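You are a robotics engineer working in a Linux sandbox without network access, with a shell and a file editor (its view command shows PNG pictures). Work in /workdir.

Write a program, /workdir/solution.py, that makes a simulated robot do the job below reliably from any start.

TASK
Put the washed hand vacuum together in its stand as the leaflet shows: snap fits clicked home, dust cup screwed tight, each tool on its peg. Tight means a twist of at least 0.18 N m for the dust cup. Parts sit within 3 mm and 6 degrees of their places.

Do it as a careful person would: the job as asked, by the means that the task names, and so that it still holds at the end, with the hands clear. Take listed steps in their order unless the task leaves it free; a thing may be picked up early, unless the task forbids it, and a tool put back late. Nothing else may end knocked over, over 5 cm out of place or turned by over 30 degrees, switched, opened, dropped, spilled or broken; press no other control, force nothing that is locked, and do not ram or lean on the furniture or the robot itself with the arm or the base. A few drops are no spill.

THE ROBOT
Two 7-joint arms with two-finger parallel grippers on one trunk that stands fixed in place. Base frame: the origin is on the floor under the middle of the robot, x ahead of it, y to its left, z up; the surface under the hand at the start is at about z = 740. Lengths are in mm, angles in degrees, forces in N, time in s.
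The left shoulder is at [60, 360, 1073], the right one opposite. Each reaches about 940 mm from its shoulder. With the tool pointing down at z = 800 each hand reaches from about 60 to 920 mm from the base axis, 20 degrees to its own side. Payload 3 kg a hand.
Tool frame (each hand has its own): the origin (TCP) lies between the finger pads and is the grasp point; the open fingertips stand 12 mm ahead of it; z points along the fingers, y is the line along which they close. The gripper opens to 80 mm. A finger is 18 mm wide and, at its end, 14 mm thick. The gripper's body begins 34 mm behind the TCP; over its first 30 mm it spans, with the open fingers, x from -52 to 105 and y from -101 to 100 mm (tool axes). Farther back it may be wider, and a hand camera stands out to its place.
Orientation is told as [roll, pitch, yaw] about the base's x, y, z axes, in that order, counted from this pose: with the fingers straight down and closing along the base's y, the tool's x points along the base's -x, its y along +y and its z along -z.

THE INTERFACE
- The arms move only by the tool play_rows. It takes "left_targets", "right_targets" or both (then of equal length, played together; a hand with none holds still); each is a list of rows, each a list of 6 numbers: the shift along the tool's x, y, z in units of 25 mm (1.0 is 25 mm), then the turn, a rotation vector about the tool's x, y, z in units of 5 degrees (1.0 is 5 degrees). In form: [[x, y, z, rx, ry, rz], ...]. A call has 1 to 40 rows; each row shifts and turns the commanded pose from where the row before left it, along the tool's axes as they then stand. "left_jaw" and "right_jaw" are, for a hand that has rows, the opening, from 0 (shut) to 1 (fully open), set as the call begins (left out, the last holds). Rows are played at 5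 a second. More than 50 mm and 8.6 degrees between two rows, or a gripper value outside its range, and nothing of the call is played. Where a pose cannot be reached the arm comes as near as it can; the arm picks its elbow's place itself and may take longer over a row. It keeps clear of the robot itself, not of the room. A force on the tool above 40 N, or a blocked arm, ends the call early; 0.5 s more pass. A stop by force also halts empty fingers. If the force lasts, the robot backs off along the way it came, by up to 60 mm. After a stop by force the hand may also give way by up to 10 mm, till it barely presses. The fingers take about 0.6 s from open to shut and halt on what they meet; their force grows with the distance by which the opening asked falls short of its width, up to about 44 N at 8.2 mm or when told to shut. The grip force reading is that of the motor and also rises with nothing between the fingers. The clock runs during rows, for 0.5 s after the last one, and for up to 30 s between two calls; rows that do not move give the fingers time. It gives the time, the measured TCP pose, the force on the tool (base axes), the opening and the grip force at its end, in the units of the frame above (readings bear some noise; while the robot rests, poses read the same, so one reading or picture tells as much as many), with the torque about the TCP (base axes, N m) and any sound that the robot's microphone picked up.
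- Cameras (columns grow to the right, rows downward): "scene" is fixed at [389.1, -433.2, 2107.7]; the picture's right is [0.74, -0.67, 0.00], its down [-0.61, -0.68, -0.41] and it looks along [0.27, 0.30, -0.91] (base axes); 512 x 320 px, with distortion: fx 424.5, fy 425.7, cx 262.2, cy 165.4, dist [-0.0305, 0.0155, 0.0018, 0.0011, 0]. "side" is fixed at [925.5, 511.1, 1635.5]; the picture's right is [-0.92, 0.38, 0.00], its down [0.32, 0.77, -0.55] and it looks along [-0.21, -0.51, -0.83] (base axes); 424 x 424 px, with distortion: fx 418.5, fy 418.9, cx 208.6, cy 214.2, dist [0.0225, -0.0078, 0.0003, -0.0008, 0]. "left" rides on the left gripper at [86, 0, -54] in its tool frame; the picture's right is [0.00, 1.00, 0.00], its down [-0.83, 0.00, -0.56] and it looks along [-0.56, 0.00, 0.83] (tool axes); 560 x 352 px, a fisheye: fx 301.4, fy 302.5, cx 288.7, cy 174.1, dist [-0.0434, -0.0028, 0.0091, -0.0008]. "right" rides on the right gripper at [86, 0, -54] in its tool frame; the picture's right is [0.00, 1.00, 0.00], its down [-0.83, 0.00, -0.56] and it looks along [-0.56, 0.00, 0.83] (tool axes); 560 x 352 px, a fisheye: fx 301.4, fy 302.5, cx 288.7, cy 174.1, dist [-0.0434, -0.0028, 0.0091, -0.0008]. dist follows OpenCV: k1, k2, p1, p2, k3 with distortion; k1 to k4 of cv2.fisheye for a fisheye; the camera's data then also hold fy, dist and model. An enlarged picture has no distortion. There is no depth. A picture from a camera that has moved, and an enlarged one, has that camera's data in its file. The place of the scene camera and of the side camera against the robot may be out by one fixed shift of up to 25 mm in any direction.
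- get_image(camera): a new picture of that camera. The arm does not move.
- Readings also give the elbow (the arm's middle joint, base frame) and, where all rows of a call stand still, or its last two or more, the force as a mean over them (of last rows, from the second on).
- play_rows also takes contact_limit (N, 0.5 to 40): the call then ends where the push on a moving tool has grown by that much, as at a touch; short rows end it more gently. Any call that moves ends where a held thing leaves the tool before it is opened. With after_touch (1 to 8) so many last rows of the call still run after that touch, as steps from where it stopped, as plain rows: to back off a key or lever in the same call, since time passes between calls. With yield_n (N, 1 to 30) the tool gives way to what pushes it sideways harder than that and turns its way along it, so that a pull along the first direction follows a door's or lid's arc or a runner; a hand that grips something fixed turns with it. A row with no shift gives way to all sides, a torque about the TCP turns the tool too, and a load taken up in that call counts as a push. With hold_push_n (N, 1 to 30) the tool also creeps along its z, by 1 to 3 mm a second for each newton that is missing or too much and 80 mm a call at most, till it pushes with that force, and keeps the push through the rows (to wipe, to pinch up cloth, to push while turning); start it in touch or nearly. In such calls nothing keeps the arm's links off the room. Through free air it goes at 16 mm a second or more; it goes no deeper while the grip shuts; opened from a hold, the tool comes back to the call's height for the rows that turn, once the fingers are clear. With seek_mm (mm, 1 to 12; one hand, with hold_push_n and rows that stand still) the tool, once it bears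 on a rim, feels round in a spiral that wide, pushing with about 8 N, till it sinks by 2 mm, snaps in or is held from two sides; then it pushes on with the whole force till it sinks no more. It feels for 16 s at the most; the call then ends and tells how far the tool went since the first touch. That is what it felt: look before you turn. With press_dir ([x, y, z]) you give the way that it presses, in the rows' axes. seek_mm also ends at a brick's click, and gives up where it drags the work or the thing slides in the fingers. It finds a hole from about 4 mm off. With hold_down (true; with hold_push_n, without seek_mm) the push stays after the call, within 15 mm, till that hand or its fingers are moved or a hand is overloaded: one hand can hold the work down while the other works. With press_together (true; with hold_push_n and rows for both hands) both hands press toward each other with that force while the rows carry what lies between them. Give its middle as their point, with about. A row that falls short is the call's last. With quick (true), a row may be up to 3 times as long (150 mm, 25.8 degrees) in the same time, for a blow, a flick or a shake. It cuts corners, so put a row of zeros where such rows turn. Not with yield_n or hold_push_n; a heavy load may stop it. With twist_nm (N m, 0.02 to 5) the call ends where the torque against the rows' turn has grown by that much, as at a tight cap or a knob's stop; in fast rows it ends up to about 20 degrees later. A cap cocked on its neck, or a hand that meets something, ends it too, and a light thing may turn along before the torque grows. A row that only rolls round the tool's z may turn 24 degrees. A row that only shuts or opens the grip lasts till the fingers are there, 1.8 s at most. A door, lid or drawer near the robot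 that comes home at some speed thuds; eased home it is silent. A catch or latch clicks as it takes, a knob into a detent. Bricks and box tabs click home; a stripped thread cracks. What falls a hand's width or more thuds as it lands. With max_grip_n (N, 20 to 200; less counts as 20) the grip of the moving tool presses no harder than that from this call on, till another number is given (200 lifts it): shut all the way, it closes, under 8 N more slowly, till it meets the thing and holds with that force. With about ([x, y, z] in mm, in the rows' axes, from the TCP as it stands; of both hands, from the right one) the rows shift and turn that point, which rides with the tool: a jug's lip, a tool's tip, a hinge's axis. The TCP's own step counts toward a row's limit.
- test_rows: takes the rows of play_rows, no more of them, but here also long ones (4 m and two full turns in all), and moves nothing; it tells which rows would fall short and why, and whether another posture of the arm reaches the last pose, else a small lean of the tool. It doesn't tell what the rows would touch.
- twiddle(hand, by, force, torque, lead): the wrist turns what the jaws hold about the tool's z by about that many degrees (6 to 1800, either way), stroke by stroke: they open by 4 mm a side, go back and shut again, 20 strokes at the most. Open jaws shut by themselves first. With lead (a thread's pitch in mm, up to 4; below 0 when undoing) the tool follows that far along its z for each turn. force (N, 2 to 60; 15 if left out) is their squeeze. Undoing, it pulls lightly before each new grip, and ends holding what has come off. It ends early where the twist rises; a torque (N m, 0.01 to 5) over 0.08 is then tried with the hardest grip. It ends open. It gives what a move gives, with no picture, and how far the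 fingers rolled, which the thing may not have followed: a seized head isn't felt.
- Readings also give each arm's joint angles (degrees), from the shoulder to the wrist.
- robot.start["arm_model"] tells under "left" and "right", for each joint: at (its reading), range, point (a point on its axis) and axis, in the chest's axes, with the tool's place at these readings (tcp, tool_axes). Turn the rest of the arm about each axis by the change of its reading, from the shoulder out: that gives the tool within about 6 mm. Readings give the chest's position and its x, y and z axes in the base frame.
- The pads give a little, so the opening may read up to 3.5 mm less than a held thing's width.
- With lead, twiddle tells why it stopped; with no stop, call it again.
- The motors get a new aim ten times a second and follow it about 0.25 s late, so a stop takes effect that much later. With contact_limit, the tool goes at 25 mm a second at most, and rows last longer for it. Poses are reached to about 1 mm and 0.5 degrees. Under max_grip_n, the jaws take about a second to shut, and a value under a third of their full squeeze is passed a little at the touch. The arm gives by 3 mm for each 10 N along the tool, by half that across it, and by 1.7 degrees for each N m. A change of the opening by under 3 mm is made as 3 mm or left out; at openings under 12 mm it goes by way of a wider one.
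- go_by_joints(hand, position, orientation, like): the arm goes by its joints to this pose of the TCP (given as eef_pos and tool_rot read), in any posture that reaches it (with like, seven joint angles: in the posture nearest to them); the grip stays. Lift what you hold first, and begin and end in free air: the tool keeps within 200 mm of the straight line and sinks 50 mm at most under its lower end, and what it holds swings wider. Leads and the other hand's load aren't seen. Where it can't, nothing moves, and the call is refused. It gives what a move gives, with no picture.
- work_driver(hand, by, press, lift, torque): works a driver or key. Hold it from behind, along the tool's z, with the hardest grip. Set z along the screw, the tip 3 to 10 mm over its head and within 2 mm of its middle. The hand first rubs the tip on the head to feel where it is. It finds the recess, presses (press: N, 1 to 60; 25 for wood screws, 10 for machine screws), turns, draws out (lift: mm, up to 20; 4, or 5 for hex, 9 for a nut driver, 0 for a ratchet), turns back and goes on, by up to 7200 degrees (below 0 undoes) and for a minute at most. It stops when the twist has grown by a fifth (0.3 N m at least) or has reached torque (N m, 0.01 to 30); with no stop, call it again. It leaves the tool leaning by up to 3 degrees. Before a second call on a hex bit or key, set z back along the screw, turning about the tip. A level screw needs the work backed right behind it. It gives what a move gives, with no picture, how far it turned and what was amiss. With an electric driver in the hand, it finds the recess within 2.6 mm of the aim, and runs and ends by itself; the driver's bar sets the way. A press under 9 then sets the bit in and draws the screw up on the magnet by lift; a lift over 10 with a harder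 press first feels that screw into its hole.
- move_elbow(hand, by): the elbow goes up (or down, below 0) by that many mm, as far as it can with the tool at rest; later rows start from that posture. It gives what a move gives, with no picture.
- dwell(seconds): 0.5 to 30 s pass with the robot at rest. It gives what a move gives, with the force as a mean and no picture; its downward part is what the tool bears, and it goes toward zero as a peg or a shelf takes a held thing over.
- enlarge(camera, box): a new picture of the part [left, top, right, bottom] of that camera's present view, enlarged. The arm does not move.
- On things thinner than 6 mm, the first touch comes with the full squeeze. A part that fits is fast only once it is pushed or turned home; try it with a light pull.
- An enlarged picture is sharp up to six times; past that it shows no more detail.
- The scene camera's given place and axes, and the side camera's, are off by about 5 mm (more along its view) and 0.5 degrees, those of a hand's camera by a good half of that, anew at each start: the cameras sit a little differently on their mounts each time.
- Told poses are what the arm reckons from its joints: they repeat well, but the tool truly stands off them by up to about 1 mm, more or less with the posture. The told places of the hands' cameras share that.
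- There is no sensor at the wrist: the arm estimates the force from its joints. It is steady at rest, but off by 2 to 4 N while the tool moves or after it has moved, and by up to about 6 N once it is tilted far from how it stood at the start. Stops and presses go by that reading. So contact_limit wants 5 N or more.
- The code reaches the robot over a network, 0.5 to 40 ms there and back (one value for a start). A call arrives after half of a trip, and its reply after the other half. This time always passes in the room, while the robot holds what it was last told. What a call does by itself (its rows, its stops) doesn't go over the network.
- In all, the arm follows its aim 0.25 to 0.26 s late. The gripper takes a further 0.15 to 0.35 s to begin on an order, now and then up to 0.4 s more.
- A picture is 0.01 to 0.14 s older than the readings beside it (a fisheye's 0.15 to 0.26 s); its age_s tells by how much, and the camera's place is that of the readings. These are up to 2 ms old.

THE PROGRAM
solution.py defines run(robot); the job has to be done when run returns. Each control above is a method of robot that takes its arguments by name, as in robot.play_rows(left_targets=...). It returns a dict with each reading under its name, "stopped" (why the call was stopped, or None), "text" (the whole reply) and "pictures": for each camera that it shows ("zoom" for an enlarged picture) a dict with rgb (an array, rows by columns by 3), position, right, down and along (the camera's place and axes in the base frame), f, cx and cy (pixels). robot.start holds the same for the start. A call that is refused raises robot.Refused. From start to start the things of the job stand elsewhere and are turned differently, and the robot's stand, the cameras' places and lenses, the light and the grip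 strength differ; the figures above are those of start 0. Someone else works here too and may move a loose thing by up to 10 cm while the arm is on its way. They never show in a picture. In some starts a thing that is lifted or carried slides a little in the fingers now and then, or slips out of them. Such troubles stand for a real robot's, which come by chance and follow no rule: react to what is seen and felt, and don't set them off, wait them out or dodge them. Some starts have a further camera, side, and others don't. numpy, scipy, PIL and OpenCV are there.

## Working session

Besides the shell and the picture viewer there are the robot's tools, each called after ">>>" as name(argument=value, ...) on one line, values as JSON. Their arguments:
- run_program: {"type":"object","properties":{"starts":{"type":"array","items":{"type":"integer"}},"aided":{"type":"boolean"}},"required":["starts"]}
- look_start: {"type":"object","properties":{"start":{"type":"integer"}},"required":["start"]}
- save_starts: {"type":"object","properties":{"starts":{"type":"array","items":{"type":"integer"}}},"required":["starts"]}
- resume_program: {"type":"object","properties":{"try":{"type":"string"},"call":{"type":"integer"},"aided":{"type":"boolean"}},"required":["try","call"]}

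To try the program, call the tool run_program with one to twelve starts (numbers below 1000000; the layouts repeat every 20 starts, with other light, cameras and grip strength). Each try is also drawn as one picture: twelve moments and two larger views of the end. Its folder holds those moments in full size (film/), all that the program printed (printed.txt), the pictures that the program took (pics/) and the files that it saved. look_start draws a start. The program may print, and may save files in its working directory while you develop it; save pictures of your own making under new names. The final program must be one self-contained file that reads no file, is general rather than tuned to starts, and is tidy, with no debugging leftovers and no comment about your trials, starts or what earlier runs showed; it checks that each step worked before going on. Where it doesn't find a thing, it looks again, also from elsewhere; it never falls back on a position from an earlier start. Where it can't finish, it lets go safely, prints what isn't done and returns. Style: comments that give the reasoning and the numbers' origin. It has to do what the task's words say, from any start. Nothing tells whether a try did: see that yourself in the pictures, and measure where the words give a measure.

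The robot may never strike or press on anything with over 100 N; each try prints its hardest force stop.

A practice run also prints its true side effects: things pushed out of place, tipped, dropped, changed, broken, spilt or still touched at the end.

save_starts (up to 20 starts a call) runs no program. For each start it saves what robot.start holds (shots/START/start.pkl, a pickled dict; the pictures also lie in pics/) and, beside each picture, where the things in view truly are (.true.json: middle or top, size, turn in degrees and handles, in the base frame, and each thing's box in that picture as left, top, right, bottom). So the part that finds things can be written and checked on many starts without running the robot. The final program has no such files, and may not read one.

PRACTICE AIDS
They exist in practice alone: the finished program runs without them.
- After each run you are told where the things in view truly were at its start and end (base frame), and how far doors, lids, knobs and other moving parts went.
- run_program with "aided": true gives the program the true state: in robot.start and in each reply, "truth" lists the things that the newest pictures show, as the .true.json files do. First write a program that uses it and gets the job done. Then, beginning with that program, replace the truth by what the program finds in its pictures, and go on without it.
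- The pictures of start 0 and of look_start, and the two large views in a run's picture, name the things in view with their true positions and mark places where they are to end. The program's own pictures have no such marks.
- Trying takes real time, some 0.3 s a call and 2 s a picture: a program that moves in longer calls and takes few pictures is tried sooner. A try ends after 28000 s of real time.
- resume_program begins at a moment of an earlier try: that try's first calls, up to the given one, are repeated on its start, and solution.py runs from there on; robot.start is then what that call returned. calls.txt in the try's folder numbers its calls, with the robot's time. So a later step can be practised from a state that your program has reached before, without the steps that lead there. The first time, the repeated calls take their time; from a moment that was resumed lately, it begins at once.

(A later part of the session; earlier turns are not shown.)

```bash
cd /workdir; cat src/70_planner.py
```

```text
# ======================================================================================
# Planning grasps and paths
# ======================================================================================

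# T: the tool in the part's frame. width: of the part between the pads.
Grasp = namedtuple("Grasp", "cost T width")
# Where a hand takes or leaves a part: the part's pose, how far above it the hand arrives, and in what posture.
Station = namedtuple("Station", "cost part rise posture")
Move = namedtuple("Move", "cost name to_seat arm grasp source target")

EASY_POSTURE = np.array([0, 25, 0, 100, 0, 55, 0.0])        # elbow up, hand down over the table
# Starts for the search of postures: the forearm rolled either way, the hand rolled either way.
SEEDS = np.array([EASY_POSTURE + (0, 0, 0, 0, forearm, 0, hand) for forearm in (0, -115, 115) for hand in (-135, -30, 70)])
SECOND_GRIP = 2.0       # what it costs to set a part down and take it anew; an easy move costs under 1, an awkward one 4
STROKE = 90             # degrees that the cup is turned with one grip; a longer stroke would magnify a miss of its axis
RING_DROP = 10.0        # the ring is let go this far up the neck, where the fingertips are still above the motor's body


def grasp_at(name, lean, height, closing=0, shallow=0):
    """Pinches the part at that height, the hand leaning from its axis; above zero, the camera is on the side of its top."""
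    T = shift(0, 0, height) @ turn(Z, closing) @ shift(shallow * np.sign(lean), 0, 0) @ turn(Y, lean) @ DOWN @ shift(0, 0, -PAD)
    x, y, z = apply(inverse(T), SHAPES[name].edge_at).T
    width = 2 * np.abs(y[(np.abs(x) < 9) & (z > -6.5) & (z < 12)]).max(initial=0)
    return Grasp(0.5 * (min(abs(lean), 180 - abs(lean)) / 45) ** 1.5 + shallow / 5, T, width)


@functools.lru_cache(maxsize=None)
def grasps_for(name):
    """The grasps that suit a part, cheapest first: straight along its axis is best."""
    shape, grasps = SHAPES[name], []
    for rank, pinch in enumerate(PARTS[name].pinches):
        height, *more = np.atleast_1d(pinch)
        width = min(grasp_at(name, lean, height, *more).width for lean in (0, 180))
        for lean in (0, -10, 10) if name == "ring" else range(-90, 91, 10) if name == "foam" else range(-170, 181, 10):
            # A leaning pad reaches lower with its corner, so it is lifted till it is off any shoulder there.
            lifted = (grasp_at(name, lean, height + lift, *more) for lift in range(7))
            grasp = next((g for g in lifted if g.width < width + 1.5), grasp_at(name, lean, height, *more))
            behind_pads = box_balls([BODY_BOXES[0], *finger_boxes(grasp.width - 4)[[1, 2, 4, 5]]], 4, 0)
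            if shape.distance(apply(grasp.T, behind_pads[:, :3] + 3 * Z)).min() > 0:
                grasps.append(grasp._replace(cost=grasp.cost + 0.2 * rank))
    if name == "ring":      # fallen flat, it is taken with the pads' lowest corners: 1.8 mm over its foot, 2 mm past its axis
        for lean in range(-40, 41, 10):
            x, _, z = apply(turn(Y, abs(lean)), np.array([9, 0, PAD - 12]))
            grasps.append(grasp_at(name, lean, 1.8 - z, 0, 2 - x)._replace(cost=2 + abs(lean) / 20))
    if 30 < shape.height < 70:      # by its two ends, for when it has rolled up against something
        grasps.append(Grasp(3, shift(shape.middle) @ turn(Y, -90) @ turn(Z, 90) @ shift(0, 0, -PAD), shape.height))
        grasps.append(grasps[-1]._replace(T=grasps[-1].T @ turn(Z, 180)))
    return sorted(grasps, key=lambda grasp: grasp.cost)


def posture_cost(chain, joints):
    """Postures near a joint's limit, or with the arm stretched, leave no room for corrections."""
    spare = np.minimum(joints - chain.low, chain.high - joints)
    return (np.sum(np.maximum(1 - spare / 25, 0) ** 2, 1) + np.maximum((60 - joints[:, 3]) / 22, 0) ** 2
            + 0.1 * np.sum(((joints - EASY_POSTURE) / 90) ** 2, 1))


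def postures_for(chain, goals, seeds=SEEDS):
    """The best posture for each goal, and its cost (infinite if out of reach)."""
    joints, reached = chain.solve(np.repeat(goals, len(seeds), 0), np.tile(seeds, (len(goals), 1)), 25, margin=8)
    cost = np.where(reached & (joints[:, 3] > 35), posture_cost(chain, joints), np.inf).reshape(len(goals), -1)
    return joints.reshape(len(goals), -1, 7)[np.arange(len(goals)), cost.argmin(1)], cost.min(1)


class Planner:
    RISES = np.array([0, 12, 28, 48, 72, 100, 130, 165, 200])       # heights at which the way down is checked

    def __init__(self, bench, arms):
        self.bench, self.arms = bench, arms
        self.failed = []        # grasps that have led to trouble: others are tried before them

    def stations(self, name, parts, grasp, opening, least_rise=0, arms=None, steepest=95, skip=None):
        """Of these poses of a part, the best for each arm to come straight down on with this grasp.

        Gives a dict from arm to Station, without the arms that can't do it.
        """
        tools = parts @ grasp.T
        tilt = np.degrees(np.arccos(np.clip(-tools[:, 2, 2], -1, 1)))
        hand, skip, fits = hand_balls(round(opening)), (name,) if skip is None else skip, tilt <= steepest
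        if fits.any():
            fits[fits] = self.bench.clearance(placed(hand, tools[fits]), skip) > 0
        if not fits.any():
            return {}
        parts, tools, tilt, balls = parts[fits], tools[fits], tilt[fits], placed(hand, tools[fits])
        room = np.array([self.bench.clearance(balls + (0, 0, rise, 0), skip) for rise in self.RISES])
        lowest = np.minimum((balls[..., 2] - balls[..., 3]).min(1), Thing(name, parts[0]).foot)
        # The hand arrives above all loose parts, and with room to spare for the swing of a move by the joints.
        free = (lowest + self.RISES[:, None] > OVERHEAD) & (self.RISES[:, None] >= least_rise) & (room > 12)
        level = free.argmax(0)
        room = np.where(free.any(0), np.minimum.accumulate(room)[level, np.arange(len(level))], -1)
        cost = 2 * np.maximum(1 - room / 8, 0) ** 2 + 0.3 * (tilt / 45) ** 2 + np.where(room > 0, 0, np.inf)
        hovers = tools.copy()
        hovers[:, 2, 3] += self.RISES[level]
        best = {}
        for arm in arms or self.arms:
            low, strain = postures_for(arm.chain, tools)
            high, reached = arm.chain.solve(hovers, low, margin=8)
            links = np.concatenate([arm.chain.link_balls(low), arm.chain.link_balls(high)], 1)
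            good = reached & (np.abs(high - low).max(1) < 45) & (high[:, 3] > 35) & (self.bench.clearance(links) > 0)
            total = np.where(good, cost + (strain + posture_cost(arm.chain, high)) / 2, np.inf)
            k = total.argmin()
            if total[k] < np.inf:
                best[arm] = Station(total[k], parts[k], self.RISES[level[k]], high[k])
        return best

    @staticmethod
    def alike(name, T, any_heading=False):
        """The poses of a part that can't be told from T (or, where it is to stand free, any heading)."""
        degrees = np.arange(0, 360, 15 if SHAPES[name].round or any_heading and T[2, 2] > 0.99 else 180)
        if SHAPES[name].round and abs(T[2, 2]) < 0.85:       # a lying part can be taken from above only
            degrees = heading(T[2]) + np.add.outer((0, 180), (0, -4, 4, -8, 8, -14, 14, -22, 22)).ravel()
        poses = np.array([T @ turn(Z, d) for d in degrees])
        if name in SOFT and T[2, 2] < 0.5:
            poses = np.concatenate([poses, poses @ about(turn(X, 180), SHAPES[name].middle)])
        return poses

    def move(self, name, source, target, to_seat, worst=np.inf):
        """The cheapest way for one hand to take the part at `source` and leave it at `target`, or None."""
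        best = None
        sources, targets = self.alike(name, source), self.alike(name, target, not to_seat)
        for grasp in grasps_for(name):
            if grasp.cost + 0.5 > min(worst, best.cost if best else np.inf):
                break
            if (targets @ grasp.T)[:, 2, 2].min() > 0.1:      # the hand would end up pointing upward
                continue
            takes = self.stations(name, sources, grasp, grasp.width + 10, 48, steepest=72)
            leaves = takes and self.stations(name, targets, grasp, grasp.width + 7,
                                             PARTS[name].travel + 22 if to_seat else 28, list(takes))
            for arm, leave in leaves.items():
                cost = grasp.cost + takes[arm].cost + leave.cost + 0.7 * sum(grasp is g for g in self.failed)
                if cost < min(worst, best.cost if best else np.inf):
                    best = Move(cost, name, to_seat, arm, grasp, takes[arm], leave)
        return best

    def stand_up(self, name, T, spots, worst=np.inf):
        """The move that stands a part on the first of the spots that can be got at, or None."""
        return next(filter(None, (self.move(name, T, shift(spot), False, worst) for spot in spots)), None)

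    def onward(self, name, T, worst=np.inf):
        """The move from T to the seat, or else to a free place where the part stands and can be taken anew; or None."""
        bench = self.bench
        seat = raised(bench.seat(name), RING_DROP if name == "ring" else 0)
        direct = self.move(name, T, seat, True, worst)
        # A second grip is worth it only if the direct move is a poor one.
        limit = (direct.cost if direct else worst) - SECOND_GRIP
        spots = (spot for spot in bench.free_spots(name, SHAPES[name].radius)[:4] if self.move(name, shift(spot), seat, True, limit))
        halt = self.stand_up(name, T, spots, limit) if limit > 2.5 else None
        return halt._replace(cost=halt.cost + SECOND_GRIP) if halt else direct

    def lay_down(self, name):
        """The move that lays a part on a free place, pointing so that it can be taken on from there; or None.

        That is for parts that lie where no leaning hand gets at them, or that stand on their heads:
        no hand can turn those over in one go.
        """
        shape, best = SHAPES[name], None
        sides = sorted((rest for rest in shape.rests() if abs(rest[2, 2]) < 0.7), key=lambda rest: apply(rest, shape.middle)[2])
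        for side, spot in itertools.product(sides, self.bench.free_spots(name, shape.bound)[:6]):
            for degrees in range(0, 360, 45):
                halt, worst = shift(spot) @ turn(Z, degrees) @ side, best.cost if best else np.inf
                there = self.move(name, self.bench.things[name].T, halt, False, worst - 1)
                onward = there and self.onward(name, halt, worst - there.cost)
                if onward:
                    best = there._replace(cost=there.cost + onward.cost)
            if best:
                break
        return best

    def first_move(self, name):
        """The next move on a part's way to its seat, or None."""
        bench, part = self.bench, self.bench.things[name]
        move = self.onward(name, part.T) or self.lay_down(name)
        # Perhaps a neighbour is in the way: the nearest that can be moved is set aside, well clear of the vacuum.
        for other in sorted((bench.things[n] for n in bench.loose()), key=lambda other: other.distance(part.skin).min()):
            if not move and other.name not in (name, "ring") and other.distance(part.skin).min() < 70:
                spots = [spot for spot in bench.free_spots(other.name, other.shape.radius) if np.linalg.norm(spot - part.centre) > 130]
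                spots.sort(key=lambda spot: np.linalg.norm(spot - bench.seat("battery")[:3, 3]) < 200)
                move = self.stand_up(other.name, other.T, spots[:8]) or self.lay_down(other.name)
        return move

    def pushes(self, part, degrees):
        """Yields the ways that a part can be pushed at that heading, each with the tool poses from which that can start."""
        bench, ahead, fingers = self.bench, turn(Z, degrees), box_balls(finger_boxes(0), 6, 0)
        leans = [np.eye(4), *(turn(Z, toward) @ turn(Y, lean) for lean in (15, 30, 45) for toward in range(0, 360, 45))]
        tools = np.array([shift(part.centre) @ ahead @ lean @ turn(Z, roll) @ DOWN @ shift(0, 0, -12)
                          for lean in leans for roll in range(0, 360, 30)])
        # The shut fingers reach just below the part's middle, and begin a few mm behind it (or inside the ring).
        tools[:, 2, 3] += max(part.centre[2] - 3, part.foot + 1.8) - placed(fingers, tools)[..., 2].min(1)
        tools = np.concatenate([some[np.abs(part.distance(placed(fingers, some)[..., :3]).min(1) - 7) < 3]
                                for some in (shift(-back * ahead[:3, 0]) @ tools for back in range(0, 90, 5))])
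        # The part's core and the strip under it must pass freely; what the rest grazes only guides it.
        core = apply(part.T, part.shape.skin * (0.4, 0.4, 1))
        core[::2, 2] = np.maximum(core[::2, 2] - part.shape.radius, part.foot) + 3
        others = [thing for thing in bench.things.values() if thing is not part and thing.distance(core).min() > 0]
        for way in np.outer(range(0, 220, 15), ahead[:3, 0]):
            if len(tools):
                tools = tools[bench.clearance(placed(hand_balls(0), shift(way) @ tools), (part.name,)) > 0]
            if (not len(tools) or any(thing.distance(core + way).min() < 0 for thing in others)
                    or part.centre[0] + way[0] < bench.things["stand"].centre[0] - APRON):
                return
            if np.linalg.norm(way) > 20:
                yield way, tools

    def shove(self, name):
        """How to push a part into the open: the arm, its station (the tool points down from that), and the way."""
        part, fingertips = self.bench.things[name], Grasp(0, DOWN, 0)
        rolls = part.shape.round and name != "ring" and abs(part.axis[2]) < 0.3

        def cost(way):
            """The taller a neighbour, the farther it keeps the hand off. And a part that is set rolling may not stop."""
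            crowding = sum(max(1 - t.distance(part.skin + way).min() / (30 + t.skin[:, 2].max() - TABLE_Z), 0) ** 2
                           for t in self.bench.things.values() if t is not part)
            return crowding + np.linalg.norm(way) / 600 + 10 * rolls * np.linalg.norm(np.cross(unit(way), part.axis))

        pushes = [push for more in range(0, 360, 30) for push in self.pushes(part, heading(part.axis) + more)]
        for way, tools in sorted(pushes, key=lambda push: cost(push[0])):
            starts = self.stations(name, tools @ DOWN, fingertips, 0, skip=())
            for arm, start in sorted(starts.items(), key=lambda item: item[1].cost):
                if self.stations(name, (shift(way) @ start.part)[None], fingertips, 0, arms=[arm]):
                    return arm, start, way
        raise Trouble(f"no hand can get at the {name}")

    def viewpoint(self, thing, end_on=False):
        """From where a hand's camera has a near, free, new view of a thing, or of one of its ends: (arm, pose, posture)."""
        others, back = self.bench.others(thing), inverse(thing.T)
        # The hand points down and stands back, so that the thing is seen 35 degrees from the vertical, past the fingers.
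        tools = np.array([shift(*thing.centre[:2], z) @ turn(Z, yaw) @ DOWN
                          @ shift(0.7 * (z - CAMERA[2] - thing.centre[2]) - CAMERA[0], 0, 0)
                          for z in max(thing.skin[:, 2].max() + 50, 920) + np.array([0, 55, 110]) for yaw in range(0, 360, 20)])
        tools = tools[self.bench.clearance(placed(hand_balls(80), tools)) > 15]
        cost = []
        for eye in tools[:, :3, :3] @ CAMERA + tools[:, :3, 3]:
            points = apply(thing.T, thing.shape.skin[thing.shape.skin_seen_from(apply(back, eye))[:60]])
            hidden = np.any([np.zeros(len(points)), *(o.shape.blocks(*(apply(inverse(o.T), p) for p in (points, eye)))
                                                      for o in others)], 0).mean()
            stale = sum(max(1 - np.linalg.norm(eye - used) / 120, 0) for name, used in self.bench.used_eyes if name == thing.name)
            cost.append(8 * hidden + 2 * stale + np.linalg.norm(eye - thing.centre) / 100
                        - 8 * end_on * abs(unit(eye - thing.centre) @ thing.axis))
        choices = []
        for arm in self.arms if len(tools) else ():
            postures, strain = postures_for(arm.chain, tools, SEEDS[:3])
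            total = np.where(self.bench.clearance(arm.chain.link_balls(postures)) > 0, strain + cost, np.inf) \
                + np.linalg.norm(arm.T[:3, 3] - thing.centre) / 300
            choices.append((total.min(), arm, tools[total.argmin()], postures[total.argmin()]))
        if not any(choice[0] < np.inf for choice in choices):
            raise Trouble(f"no camera can get near the {thing.name}")
        return min(choices, key=lambda choice: choice[0])[1:]

    def screwing(self):
        """Who holds the motor from the side and who turns the cup from above: (arm, grasp, station) for each."""
        hold, twist = grasp_at("motor", 86, 14), grasp_at("cup", 0, 50)
        motors, cups = (self.alike(name, self.bench.things[name].T) for name in ("motor", "cup"))
        plans = []
        for holder, turner in itertools.permutations(self.arms):
            # The turner's stroke begins at one heading of the cup and ends some headings before it.
            tools = cups @ twist.T
            first, first_cost = postures_for(turner.chain, tools, SEEDS[:3])
            ends = np.roll(tools, STROKE // 15, 0)
            last, reached = turner.chain.solve(ends, first + STROKE * np.eye(7)[6] * (turner.chain.axis[6] @ turner.chain.tool[:3, 2]))
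            strain = np.where(reached, first_cost + posture_cost(turner.chain, last), np.inf)
            k = strain.argmin()
            turning = strain[k] < np.inf and self.stations("cup", cups[k:k + 1], twist, twist.width + 8, 48, [turner]).get(turner)
            if not turning:
                continue
            swept = np.concatenate([*turner.chain.link_balls(np.array([first[k], last[k], turning.posture])),
                                    *placed(WRIST_BALLS, tools[k:k + 1])])
            for motor in motors:
                holding = self.stations("motor", motor[None], hold, hold.width + 12, 48, [holder], skip=("motor", "ring")).get(holder)
                if holding:
                    low, _ = holder.chain.solve((motor @ hold.T)[None], holding.posture)
                    room = gaps(holder.chain.link_balls(low)[0], swept).min()
                    if room > 0:
                        plans.append((holding.cost + strain[k] / 2 + max(1 - room / 60, 0),
                                      (holder, hold, holding), (turner, twist, turning)))
        if not plans:
            raise Trouble("the two hands can't both get at the vacuum")
        return min(plans, key=lambda plan: plan[0])[1:]

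    def path(self, arm, goal, posture):
        """Postures to pass on a free way to the goal: straight in the joints if that will do, else round about."""
        start, balls = arm.joints, arm.balls()
        other = next(a for a in self.arms if a is not arm)
        beside = np.concatenate([other.chain.link_balls(other.joints[None])[0], placed(other.balls()[::12], other.T[None])[0]])

        def places(joints):
            return arm.chain.forward(joints)[0][:, :3, 3]

        def room(joints):
            hand, links = placed(balls, arm.chain.forward(joints)[0]), arm.chain.link_balls(joints)
            both = np.concatenate([hand[:, ::12], links], 1)
            return np.min([self.bench.clearance(np.concatenate([hand, links], 1)), gaps(both, beside).min((1, 2)) - 10,
                           (hand[..., 2] - hand[..., 3]).min(1) - OVERHEAD + 15,
                           (hand[..., 0] - hand[..., 3]).min(1) - 230], 0)       # the trunk is behind that

        ends = list(zip(room(np.array([start, posture])), (arm.T[:3, 3], goal[:3, 3])))

        @functools.lru_cache(maxsize=None)
        def clear(a, b):
            """The way may be no tighter than its two ends, and keeps 25 mm of room where it is far from both."""
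            joints = np.linspace(a, b, math.ceil(np.abs(np.subtract(b, a)).max() / 2.5) + 2)
            wanted = [min(there, 10) - 5 + np.linalg.norm(places(joints) - end, axis=1) / 8 for there, end in ends]
            return np.all(room(joints) > np.minimum(25, np.minimum(*wanted)))

        def hoist(way):
            """How far the way lifts a held part above its two ends. From high up, one that slips would bounce off the table."""
            heights = places(np.linspace(way[:-1], way[1:], 7).reshape(-1, 7))[:, 2]
            return heights.max() - heights[[0, -1]].max() if arm.held else 0

        def effort(way):
            return np.linalg.norm(np.diff(way, axis=0) * (2, 2, 2, 2, 1, 1, 0.5), axis=1).sum() + 10 * len(way) + 4 * hoist(way)

        def via(gone, turned, height):
            """The posture, if any, with those shares of the straight line and of the turn done, and at least that high."""
            seed = start + turned * (posture - start)
            T = pose(arm.chain.forward(seed[None])[0][0, :3, :3], between(arm.T, goal, gone)[:3, 3])
            joints, reached = arm.chain.solve(raised(T, max(height - T[2, 3], 0))[None], seed)
            return list(joints[reached])

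        if hoist([start, posture]) < 15 and clear(tuple(start), tuple(posture)):
            return [start, posture]
        drawn_in = EASY_POSTURE + (0, -25, 0, 15, 0, 10, (start[6] + posture[6]) / 2)
        ways, random = [], np.random.default_rng(0)
        for height in range(930, 1131, 25):
            middles = [[], [drawn_in], *(via(0.5, turned, height) for turned in (0.15, 0.5, 0.85))]
            ways += [[start, *up, *middle, *down, posture]
                     for up, middle, down in itertools.product(([], via(0, 0, height)), middles, ([], via(1, 1, height)))]
        ways += [[start, np.clip((start + posture) / 2 + random.normal((0, -15, 0, 0, 0, 0, 0), 25),
                                 arm.chain.low + 10, arm.chain.high - 10), posture] for _ in range(80)]
        for way in sorted(ways, key=effort):
            if all(clear(tuple(a), tuple(b)) for a, b in zip(way, way[1:])):
                return way
        raise Trouble(f"no free way for the {arm.side} arm")
```

```bash
cd /workdir; cat src/00_head.py src/25_catalogue.py src/26_parts.py src/27_hand.py src/60_bench.py
```

```text
"""Puts the hand vacuum together in its stand, in the order of the leaflet.

The leaflet's steps: battery into the stand's socket; motor unit onto it (click); sealing ring; pleated
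filter, hole down (click); foam sleeve; mesh strainer; dust cup (screwed tight); nose cone (click); the
four tools onto their pegs.

How it is done:
- The hand cameras look over the table, and known shapes are fitted to the edges in their pictures. The
  fixed cameras aren't used: they may be out by 25 mm, and the fits want about 1 mm.
- A planner picks hand, grasp and posture for each part, and sets it down for a second grip if it lies
  so that no hand can bring it home in one go.
- Before a part is lowered, one picture shows both it and what it goes onto, so that the errors of the
  camera and of the arm drop out. All moves near things end at a light touch.
- Each step is checked: by a picture, by the click of a snap fit, by the twist on the cup. After any
  trouble the hands are freed, the table is mapped afresh, and the job goes on from what is then seen.
"""
# ======================================================================================
# The things of the job
# ======================================================================================

# How each paint looks against the table top, which is the white card for every picture. The numbers
# are logarithms: brightness, red over green, blue over green, then the spread of brightness and of hue.
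PAINTS = dict(
    black=(-1.3, 0.0, 0.02, 0.27, 0.08), dark=(-1.0, 0.0, 0.0, 0.45, 0.07), grey=(-0.52, -0.01, 0.03, 0.22, 0.06),
    steel=(-0.45, 0.03, -0.01, 0.4, 0.07), striped=(-0.5, 0.03, -0.02, 0.35, 0.07), white=(-0.2, 0.02, -0.01, 0.28, 0.06),
    gold=(-0.75, 0.15, -0.4, 0.3, 0.13), orange=(-0.8, 0.55, -0.52, 0.3, 0.13), wood=(-0.5, 0.2, -0.31, 0.3, 0.08),
    blue=(-1.0, -0.4, 0.45, 0.55, 0.18), teal=(-1.1, -0.5, 0.0, 0.3, 0.2))

# Outlines as (radius, height, paint), measured in enlarged pictures of the parts. Each part stands
# as it does in the finished vacuum, with its foot at height 0.
SOCKET_X = -95                                                      # along the stand, from its middle
PEG_X = dict(tube=-25, crevice=20, brush=65, mattress=110)          # the leaflet's view from above
TOOL_BORE = [(0, 22, "dark"), (9.5, 22, "dark")]
OUTLINES = dict(
    battery=[(0, 0, "black"), (23, 0, "black"), (24.6, 1.8, "black"), (24.6, 57.8, "black"), (19.1, 57.8, "black"),
             (19.1, 65.9, "black"), (17.6, 68, "black"), (12, 68, "gold"), (8, 68, "black"), (0, 68, "black")],
    motor=[(0, 12, "dark"), (19.4, 12, "dark"), (19.4, 2, "dark"), (20.4, 0, "white"), (24.6, 0, "white"),
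           (24.6, 17.1, "striped"), (24.6, 27.6, "white"), (24.6, 55, "white"), (20.2, 55, "grey"), (20.2, 69.5, "grey"),
           (19.7, 70, "grey"), (6, 70, "grey"), (6, 78.7, "grey"), (4.5, 82, "grey"), (0, 82, "grey")],
    ring=[(21, 0, "orange"), (24.6, 0, "orange"), (24.6, 5, "orange"), (21, 5, "orange")],
    filter=[(0, 14, "dark"), (6.1, 14, "dark"), (6.1, 2, "dark"), (7.4, 0, "grey"), (12.7, 0, "grey"),
            (12.7, 4.1, "white"), (12.7, 36, "grey"), (12.7, 38.3, "grey"), (11.6, 40, "grey"), (0, 40, "grey")],
    foam=[(13, 0, "blue"), (16.3, 0, "blue"), (16.3, 36, "blue"), (13, 36, "blue")],
    strainer=[(0, 42, "dark"), (17.7, 42, "dark"), (17.7, 0, "steel"), (19.6, 0, "steel"), (19.6, 5, "striped"),
              (19.6, 37, "steel"), (19.6, 42.3, "steel"), (18.6, 45, "steel"), (0, 45, "steel")],
    cup=[(21.7, 0, "dark"), (24.7, 0, "dark"), (24.7, 7, "grey"), (24.7, 62.7, "grey"), (14, 62.7, "grey"),
         (14, 70.3, "grey"), (12.6, 72, "grey"), (8, 72, "dark"), (8, 60, "grey"), (21.7, 60, "grey")],
    cone=[(16, 0, "white"), (24.6, 0, "white"), (24.6, 12, "white"), (11, 29.2, "white"), (9.1, 29.2, "white"),
          (9.1, 38, "white"), (6.4, 38, "dark"), (6.4, 11, "dark"), (14.5, 11, "dark")],
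    tube=[(10, 0, "white"), (12.6, 0, "white"), (12.6, 24, "white"), (11.6, 85, "white"), (9.1, 85, "white"),
          (9.1, 100, "white"), (6.4, 100, "dark"), (6.4, 22, "dark"), (9.5, 22, "dark")],
    crevice=TOOL_BORE + [(10, 0, "black"), (12.5, 0, "black"), (12.5, 24, "black"), (4.8, 40, "black", 6.8, 1.2),
                         (3.2, 85, "black", 7.3, 0.9), (0, 85, "black")],
    brush=TOOL_BORE + [(10, 0, "teal"), (12.5, 0, "teal"), (12.5, 24, "teal"), (15, 32, "teal"), (13.6, 32, "black"),
                       (16.6, 52, "black"), (0, 52, "black")],
    mattress=TOOL_BORE + [(10, 0, "grey"), (12.5, 0, "grey"), (12.5, 24, "grey"), (4.4, 52, "grey", 2.7, 23),
                          (4.4, 58, "grey", 2.7, 23), (0, 58, "grey")],
    boss=[(0, 0, "wood"), (21.5, 0, "wood"), (21.5, 12, "wood"), (20.4, 12, "wood"), (18, 16, "wood"), (0, 16, "wood")])
PLATE = [(0, 0, "grey"), (20, 0, "grey", 120, 40), (20, 18, "grey", 120, 40), (18, 20, "grey", 120, 40), (0, 20, "grey")]
SOCKET = [(25.3, 20, "grey"), (31.4, 20, "grey"), (29.5, 46, "grey"), (26.9, 46, "dark")]
PEG = [(0, 20, "grey"), (9, 20, "grey"), (9, 36.5, "grey"), (7, 41, "grey"), (0, 41, "grey")]
TRAY = [(0, 0, "wood"), (10, 0, "wood", 100, 125), (10, 10, "wood", 100, 125), (5, 10, "wood", 100, 125),
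        (5, 6, "wood", 100, 125), (0, 6, "wood")]


def panel(width, length, thickness, middle):
    half = (width / 2 - 1, length / 2 - 1)
    return Solid([(0, 0, "white"), (1, 0, "white", *half), (1, thickness, "white", *half), (0, thickness, "white")],
                 (*middle, 0), spacing=5)


SHAPES = {name: Shape(Solid(outline)) for name, outline in OUTLINES.items()}
SHAPES["tray"] = Shape(Solid(TRAY, spacing=4))
SHAPES["stand"] = Shape(Solid(PLATE, spacing=3), Solid(SOCKET, (SOCKET_X, 0, 0)),
                        *(Solid(PEG, (x, 0, 0)) for x in PEG_X.values()))
# The leaflet is an A3 board that leans back; the inner panels stand for the lines of its printed grid.
SHAPES["leaflet"] = Shape(panel(420, 297, 2, (0, 148.5)), panel(404, 86, 2.6, (0, 138)), panel(202, 258, 2.6, (0, 138)),
                          panel(404, 258, 2.3, (0, 138)), panel(92, 39, 2.6, (151, 43)))
LEAFLET_LEAN = turn(X, 60)


@functools.lru_cache(maxsize=None)
def oval(name, squeeze):
    """A soft part that the pads have made narrower by `squeeze` mm. Its girth stays the same."""
    return Shape(Solid([(r - squeeze / 2, z, paint, squeeze * math.pi / 4, 0) for r, z, paint in OUTLINES[name]]))

# onto: what the part is lined up with. seat: height of its foot over the stand's underside when it is
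# home. travel: how far above that it first reaches over what is there. snug: how far above that it
# meets the rim that it has to get past. snaps: it has to be pressed. pinches: heights on the part at
# which the pads may take it, best first; a second number is the heading along which the fingers must
# close on a flat nozzle, a third how much shallower they take one that lies flat. The low pinches
# are for a part that has fallen.
Part = namedtuple("Part", "onto seat travel snug snaps pinches")
PARTS = dict(       # in the leaflet's order; the tools from the outermost peg in, so none is reached over
    battery=Part("stand", 20, 26, 26, False, (46, 36, 26, 16)),
    motor=Part("battery", 78, 10, 10, True, (48, 38, 28, 18)),
    ring=Part("motor", 133, 27, 15, False, (-0.5,)),
    filter=Part("motor", 148, 12, 12, True, (24, 17, 31, 10)),
    foam=Part("filter", 148, 40, 40, False, (30, 22)),
    strainer=Part("foam", 148, 40, 36, False, (34, 24, 12)),
    cup=Part("strainer", 142, 51, 45, False, (50, 40, 28, 18)),
    cone=Part("cup", 201, 10, 10, True, (8.5, 35.5)),
    mattress=Part("stand", 20, 21, 21, False, ((56, 90), (56, 0), (55, 0, 6), (12, 0), (12, 90))),
    brush=Part("stand", 20, 21, 21, False, (40, 15)),
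    crevice=Part("stand", 20, 21, 21, False, ((70, 0), (58, 0), (76, 0), (50, 90, 4), (14, 0), (14, 90))),
    tube=Part("stand", 20, 21, 21, False, (72, 91.5, 56, 36, 16)))
SOFT = ("ring", "foam")     # they are pinched lightly, and they fit either way up
CUP_THREAD = 4.0        # mm: the thread's pitch, and about how far the cup sinks from its first turn to tight

TABLE_Z = 740.0
FLOORS = dict(tray=6, stand=20)                 # how high things stand on these
BOSS_SEAT = 12                                  # the ring waits on a boss, this far over its tray's floor
WORK_AREA = ((450, 990), (-620, 620))           # x and y of the table before the robot
IN_REACH = ((450, 990), (-764, 764))            # a part that falls may roll farther
APRON = 150                                     # this far before the stand's middle, the table's edge is still 50 mm off
OVERHEAD = 865.0                                # above this, no loose part can be met (the tube is 100 mm tall)


# ======================================================================================
# The hand's own shape, in its tool frame
# ======================================================================================

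DOWN = pose(np.diag([-1.0, 1.0, -1.0]))     # the tool at roll, pitch and yaw zero
PAD = 6.0               # parts are pinched this far ahead of the TCP, so the fingertips overhang by 6 mm only
CAMERA = np.array([86.0, 0, -54])
MOUNT_SLACK = np.array([3, 3, 5, 0.006, 0.006, 0.006])      # a hand camera's told error: mm, then radians

# Boxes as [low corner, high corner]: the palm, a bracket, the camera and its rod.
BODY_BOXES = np.array([[[-22, -101, -108], [22, 101, -34]], [[-52, -17, -82], [-22, 17, -44]],
                       [[72, -15, -82], [110, 15, -44]], [[22, -8, -98], [80, 8, -64]]], float)
# One finger from its pad's face outward: it grows wider and thicker toward the palm.
FINGER_BOXES = np.array([[[-9, 0, -6.5], [9, 14, 12]], [[-10.5, 3, -22], [10.5, 22, -6.5]],
                         [[-13, 3, -34], [13, 27, -22]]], float)
# Balls as (x, y, z, radius) for the wrist. The arms are mirror images, so its bump is on both sides here.
WRIST_BALLS = np.array([[0, 0, -125, 48], [-38, 38, -128, 36], [-38, -38, -128, 36], [0, 0, -170, 52], [0, 0, -215, 52]])


def finger_boxes(opening):
    one = FINGER_BOXES + (0, opening / 2, 0)
    return np.concatenate([one, np.sort(one * (1, -1, 1), axis=1)])


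def box_balls(boxes, spacing, margin):
    """Small balls all over the boxes' faces; their radius is the distance to keep."""
    balls = []
    for low, high in boxes:
        marks = [np.linspace(a, b, math.ceil((b - a) / spacing) + 1) for a, b in zip(low, high)]
        grid = np.stack(np.meshgrid(*marks), -1).reshape(-1, 3)
        faces = grid[np.any(np.isclose(grid, low) | np.isclose(grid, high), 1)]
        balls.append(np.c_[faces, np.full(len(faces), margin)])
    return np.concatenate(balls)


@functools.lru_cache(maxsize=None)
def hand_balls(opening):
    """The whole hand. Parts are known to about 1 mm; the body, far from the pinch, gets more room."""
    return np.concatenate([box_balls(finger_boxes(opening), 6, 1.2), box_balls(BODY_BOXES, 11, 5),
                           WRIST_BALLS + (0, 0, 0, 5)])


def placed(balls, poses):
    """Balls given in the tool frame, at each of the tool's poses."""
    centres = balls[:, :3] @ poses[:, :3, :3].transpose(0, 2, 1) + poses[:, None, :3, 3]
    return np.concatenate([centres, np.broadcast_to(balls[:, 3:], (*centres.shape[:2], 1))], 2)


def gaps(balls, others):
    """The room between each of the balls and each of the others."""
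    return np.linalg.norm(balls[..., None, :3] - others[:, :3], axis=-1) - balls[..., 3:] - others[:, 3]


def raised(T, mm):
    return shift(0, 0, mm) @ T


# ======================================================================================
# The map of the table
# ======================================================================================

class Bench:
    # A rating is the share of edges found times the match of colours. A thing's true pose rates 0.2 to
    # 0.6. Empty places rate under 0.15, a wrong pose of the right thing up to 0.25, and a white part
    # on the leaflet's lines up to 0.35.
    FOUND, LIKELY, SURE = 0.14, 0.3, 0.42

    def __init__(self):
        self.things = {}        # by name: the stand, the trays, the ring's boss, and each part that isn't in a hand
        self.seated = []        # the parts that are in their places
        self.suspects = set()   # those of them that a picture has since failed to show there
        self.begun = False      # whether anything has been picked up yet
        self.ratings = {}       # by name: how a part rated when it was found
        self.screwed = 0.0      # degrees that the cup has been turned since it was put on
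        self.refuted = []       # things that a close look didn't find where the map had them
        self.used_eyes = []     # where a camera has been to check on something: (the thing's name, the place)
        self.lost = {}          # by name: where a part was when it left the fingers unasked

    def others(self, thing):
        """What may hide a thing."""
        return [t for t in self.things.values() if t.name not in (thing.name, "tray")
                and np.linalg.norm(t.centre - thing.centre) < t.shape.bound + thing.shape.bound + 120]

    def loose(self):
        return [name for name in PARTS if name in self.things and name not in self.seated]

    def missing(self):
        return [name for name in PARTS if name not in self.things]

    def supports(self):
        return [t for t in self.things.values() if t.name in FLOORS]

    def seat(self, name):
        """Where the part belongs: on its peg, or on the axis of what it goes onto."""
        T = self.things["stand"].T @ shift(PEG_X.get(name, SOCKET_X), 0, PARTS[name].seat)
        if PARTS[name].onto != "stand":
            T[:2, 3] = self.things[PARTS[name].onto].centre[:2]
        return raised(T, -CUP_THREAD * min(self.screwed / 360, 1)) if name == "cup" else T

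    def due(self):
        """The part whose turn it is."""
        return next((name for name in PARTS if name not in self.seated), None)

    def clearance(self, balls, skip=()):
        """For each set of balls (n, m, 4), the least room between it and anything on the map."""
        points, radius = balls[..., :3].reshape(-1, 3), balls[..., 3].ravel()
        gap = points[:, 2] - TABLE_Z
        low, high = points.min(0) - radius.max() - 20, points.max(0) + radius.max() + 20
        for name, thing in self.things.items():
            centre, bound = thing.centre, thing.shape.bound
            if name not in skip and np.all((centre + bound > low) & (centre - bound < high)):
                near = np.flatnonzero(points[:, 2] - radius < thing.skin[:, 2].max() + 20)
                near = near[np.linalg.norm(points[near] - centre, axis=1) - radius[near] < bound + 20]
                gap[near] = np.minimum(gap[near], thing.distance(points[near]))
        return (gap - radius).reshape(balls.shape[:2]).min(1)

    def rate(self, thing, views, reaches=(4, 2.5, 1.5), slack=None):
        """Fits a thing to plain views, and tells how well its edges and its colours are borne out."""
        others = self.others(thing)
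        edges, = fit([thing], views, [slack or resting_slack(thing, 3)], others, reaches)
        return edges * colour_match(thing, views, others) * min(1, 0.4 + 0.2 * len(views))

    def credit(self, thing):
        """A find counts for half each time that a close look has failed to see it there, or if it is far from where the part fell."""
        doubts = sum(t.name == thing.name and np.linalg.norm(t.centre - thing.centre) < 12 and angle(t.axis, thing.axis) < 30
                     for t in self.refuted)
        return 0.5 ** (doubts + (not self.likely_at(thing.name, thing.centre)))

    def refute(self, thing):
        """Notes that a close look didn't show a thing where the map has it."""
        if thing.name in self.loose():
            self.refuted.append(self.things.pop(thing.name))
        elif thing.name in self.seated:
            self.suspects.add(thing.name)

    def picked_up(self, name):
        """Takes a part off the map, with all that was learnt about where it isn't: it may end up anywhere now."""
        del self.things[name]
        self.refuted = [thing for thing in self.refuted if thing.name != name]
        self.lost.pop(name, None)
        self.begun = True

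    def likely_at(self, name, spots):
        """Which of the spots are near where the part fell or, if it never did, in the work area."""
        if name in self.lost:
            return np.linalg.norm((spots - self.lost[name])[..., :2], axis=-1) < 250
        return in_work_area(spots)

    def find_supports(self, views):
        """Puts the stand, the two trays and the leaflet on the map; tells whether the stand was found."""
        plans, found = [Plan(view, 12) for view in views], {}

        def search(name, keys, poses, **options):
            rated = [(self.rate(t, best_views(t, views, 6), (12, 7, 4, 2.5), (8, 8, 0.01, 0.01, 0.01, 4)), t)
                     for t in candidates(name, poses, plans, 2 + 2 * len(keys), **options)]
            for rating, thing in sorted(rated, key=lambda item: -item[0]):
                if keys and rating > self.FOUND and all(np.linalg.norm(thing.centre - t.centre) > 150 for t in found.values()):
                    found[keys.pop(0)] = thing

        search("stand", ["stand"], all_headings(SHAPES["stand"], [np.eye(4)], 12))
        if "stand" not in found:
            return False
        search("tray", ["first tray", "second tray"], all_headings(SHAPES["tray"], [np.eye(4)], 12))
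        # The leaflet faces the robot from behind the stand.
        middle = found["stand"].centre
        search("leaflet", ["leaflet"], [turn(Z, degrees) @ LEAFLET_LEAN for degrees in range(-120, -59, 5)],
               possible=lambda spots: (np.abs(spots[..., 0] - middle[0] - 175) < 70) & (np.abs(spots[..., 1] - middle[1]) < 160))
        # Close looks have placed the stand better than these views can, unless it has moved since.
        if self.seated and max(apart(found["stand"].T, self.things["stand"].T)) < 4:
            del found["stand"]
        self.things.update(found)
        for name in PARTS:      # what is in the stand goes with it
            if name in self.seated and "stand" in found:
                self.things[name].T = self.seat(name)
        return True

    def before_leaflet(self, spots):
        """The leaflet shows pictures of the parts, so nothing under or behind it counts."""
        if "leaflet" not in self.things:
            return np.ones(spots.shape[:-1], bool)
        across, up, _ = np.moveaxis(apply(inverse(self.things["leaflet"].T), spots), -1, 0)
        return (np.abs(across) > 215) | (up < -4)

    def forget_moved(self, views):
        """Takes off the map the loose parts that the views don't show well where it has them, or that are on the vacuum."""
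        for name in self.loose():
            thing, wanted = self.things[name], min(self.LIKELY, 0.8 * self.ratings.get(name, 1))
            if thing.foot > OVERHEAD - 60 or self.rate(thing, best_views(thing, views)) < wanted:
                del self.things[name]

    def find_parts(self, names, views):
        """Searches the views for these parts and maps those that it finds. Gives the finds that want a close look."""
        plans, rated, doubtful = [Plan(view, 4) for view in views if names], [], []
        for name in names:
            standing, *fallen = SHAPES[name].rests()[:2 if name in SOFT else None]
            count = 5 + sum(t.name == name for t in self.refuted)
            # Each search is slower and less likely to be wanted than the one before, so it is made only if need be.
            searches = [(True, [standing]), (True, fallen)]
            if name in self.lost:
                searches += [(True, SHAPES[name].slants()), (False, [standing]), (False, fallen)]
            for near, some in searches:
                if not any(rating * self.credit(thing) > self.LIKELY and thing.name == name for rating, thing in rated):
                    finds = candidates(name, all_headings(SHAPES[name], some, 4), plans, count, self.supports(),
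                                       lambda spots: self.before_leaflet(spots) & (self.likely_at(name, spots) == near))
                    rated += [(self.rate(t, best_views(t, views)), t) for t in finds]
        # The best ratings go first, and no two things can be in the same place.
        for rating, thing in sorted(rated, key=lambda item: -item[0] * self.credit(item[1])):
            taken = [t for t in self.things.values() if t.name in PARTS]
            if rating > self.FOUND and thing.name not in self.things and not any(
                    t.distance(thing.skin).min() < -3 or np.linalg.norm(t.centre - thing.centre) < 15 for t in taken):
                self.things[thing.name], self.ratings[thing.name] = thing, rating
                if rating * self.credit(thing) < self.SURE:
                    doubtful.append(thing.name)
        ring = self.things.get("ring")
        if "ring" in names and ring and ring.foot > surface_under(ring.centre, self.supports()) + BOSS_SEAT / 2:
            self.things["boss"] = Thing("boss", raised(ring.T, -BOSS_SEAT))
        return doubtful

    def calibrate(self, views, reaches):
        """Finds how the hand cameras truly sit, from things whose sizes and heights are known.

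        That takes the full trays: with fewer things in view, the result would only get worse.
        """
        if self.begun:
            return
        things = [t for t in self.things.values() if t.name != "boss" and t.axis[2] > 0.999]
        slack = [(3, 3, 0.01, 0.01, 0.01, 0.01 if t.shape.round else 2) for t in things]
        fit(things, views, slack, reaches=reaches, mounts=list(dict.fromkeys(view.mount for view in views)))

    def settle(self):
        """Pictures tell the height of a lying part to a few mm only; what it rests on tells it better."""
        for thing in (self.things[name] for name in self.loose()):
            if abs(thing.axis[2]) < 0.99:
                points = apply(thing.T, thing.shape.edge_at)
                gap = min((points[:, 2] - surface_under(points, self.supports())).min(),
                          *(np.min(t.distance(points)) for t in self.supports()))
                if abs(gap) < 3:
                    thing.T = raised(thing.T, -gap)
                thing.T = raised(thing.T, max(surface_under(points, self.supports()).min() - thing.foot, 0))

    def free_spots(self, name, radius):
        """Places where a part can be left for a while: on the trays, and on the table before the stand."""
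        stand = self.things["stand"].T
        before = -stand[:3, 1] * np.sign(stand[0, 1])
        spots = [stand[:3, 3] + np.clip(95 + radius, 125, APRON) * before + along * stand[:3, 0] for along in (0, -70, 70, 130)]
        spots += [apply(t.T, np.array([x, y, 0.0])) for t in self.supports() if t.name == "tray"
                  for x in (-60, 0, 60) for y in (-85, -30, 30, 85)]
        spots = np.array([(*spot[:2], surface_under(spot, self.supports())) for spot in spots])
        room = np.array([min(t.distance(spot + (0, 0, 14)) for t in self.things.values() if t.name not in (name, "tray"))
                         for spot in spots])
        # Room for a finger beside the part; the roomiest of the near places first.
        order = np.argsort(np.linalg.norm(spots - stand[:3, 3], axis=1) - 3 * np.minimum(room, 70))
        return [spots[k] for k in order if room[k] > radius + 22]
```

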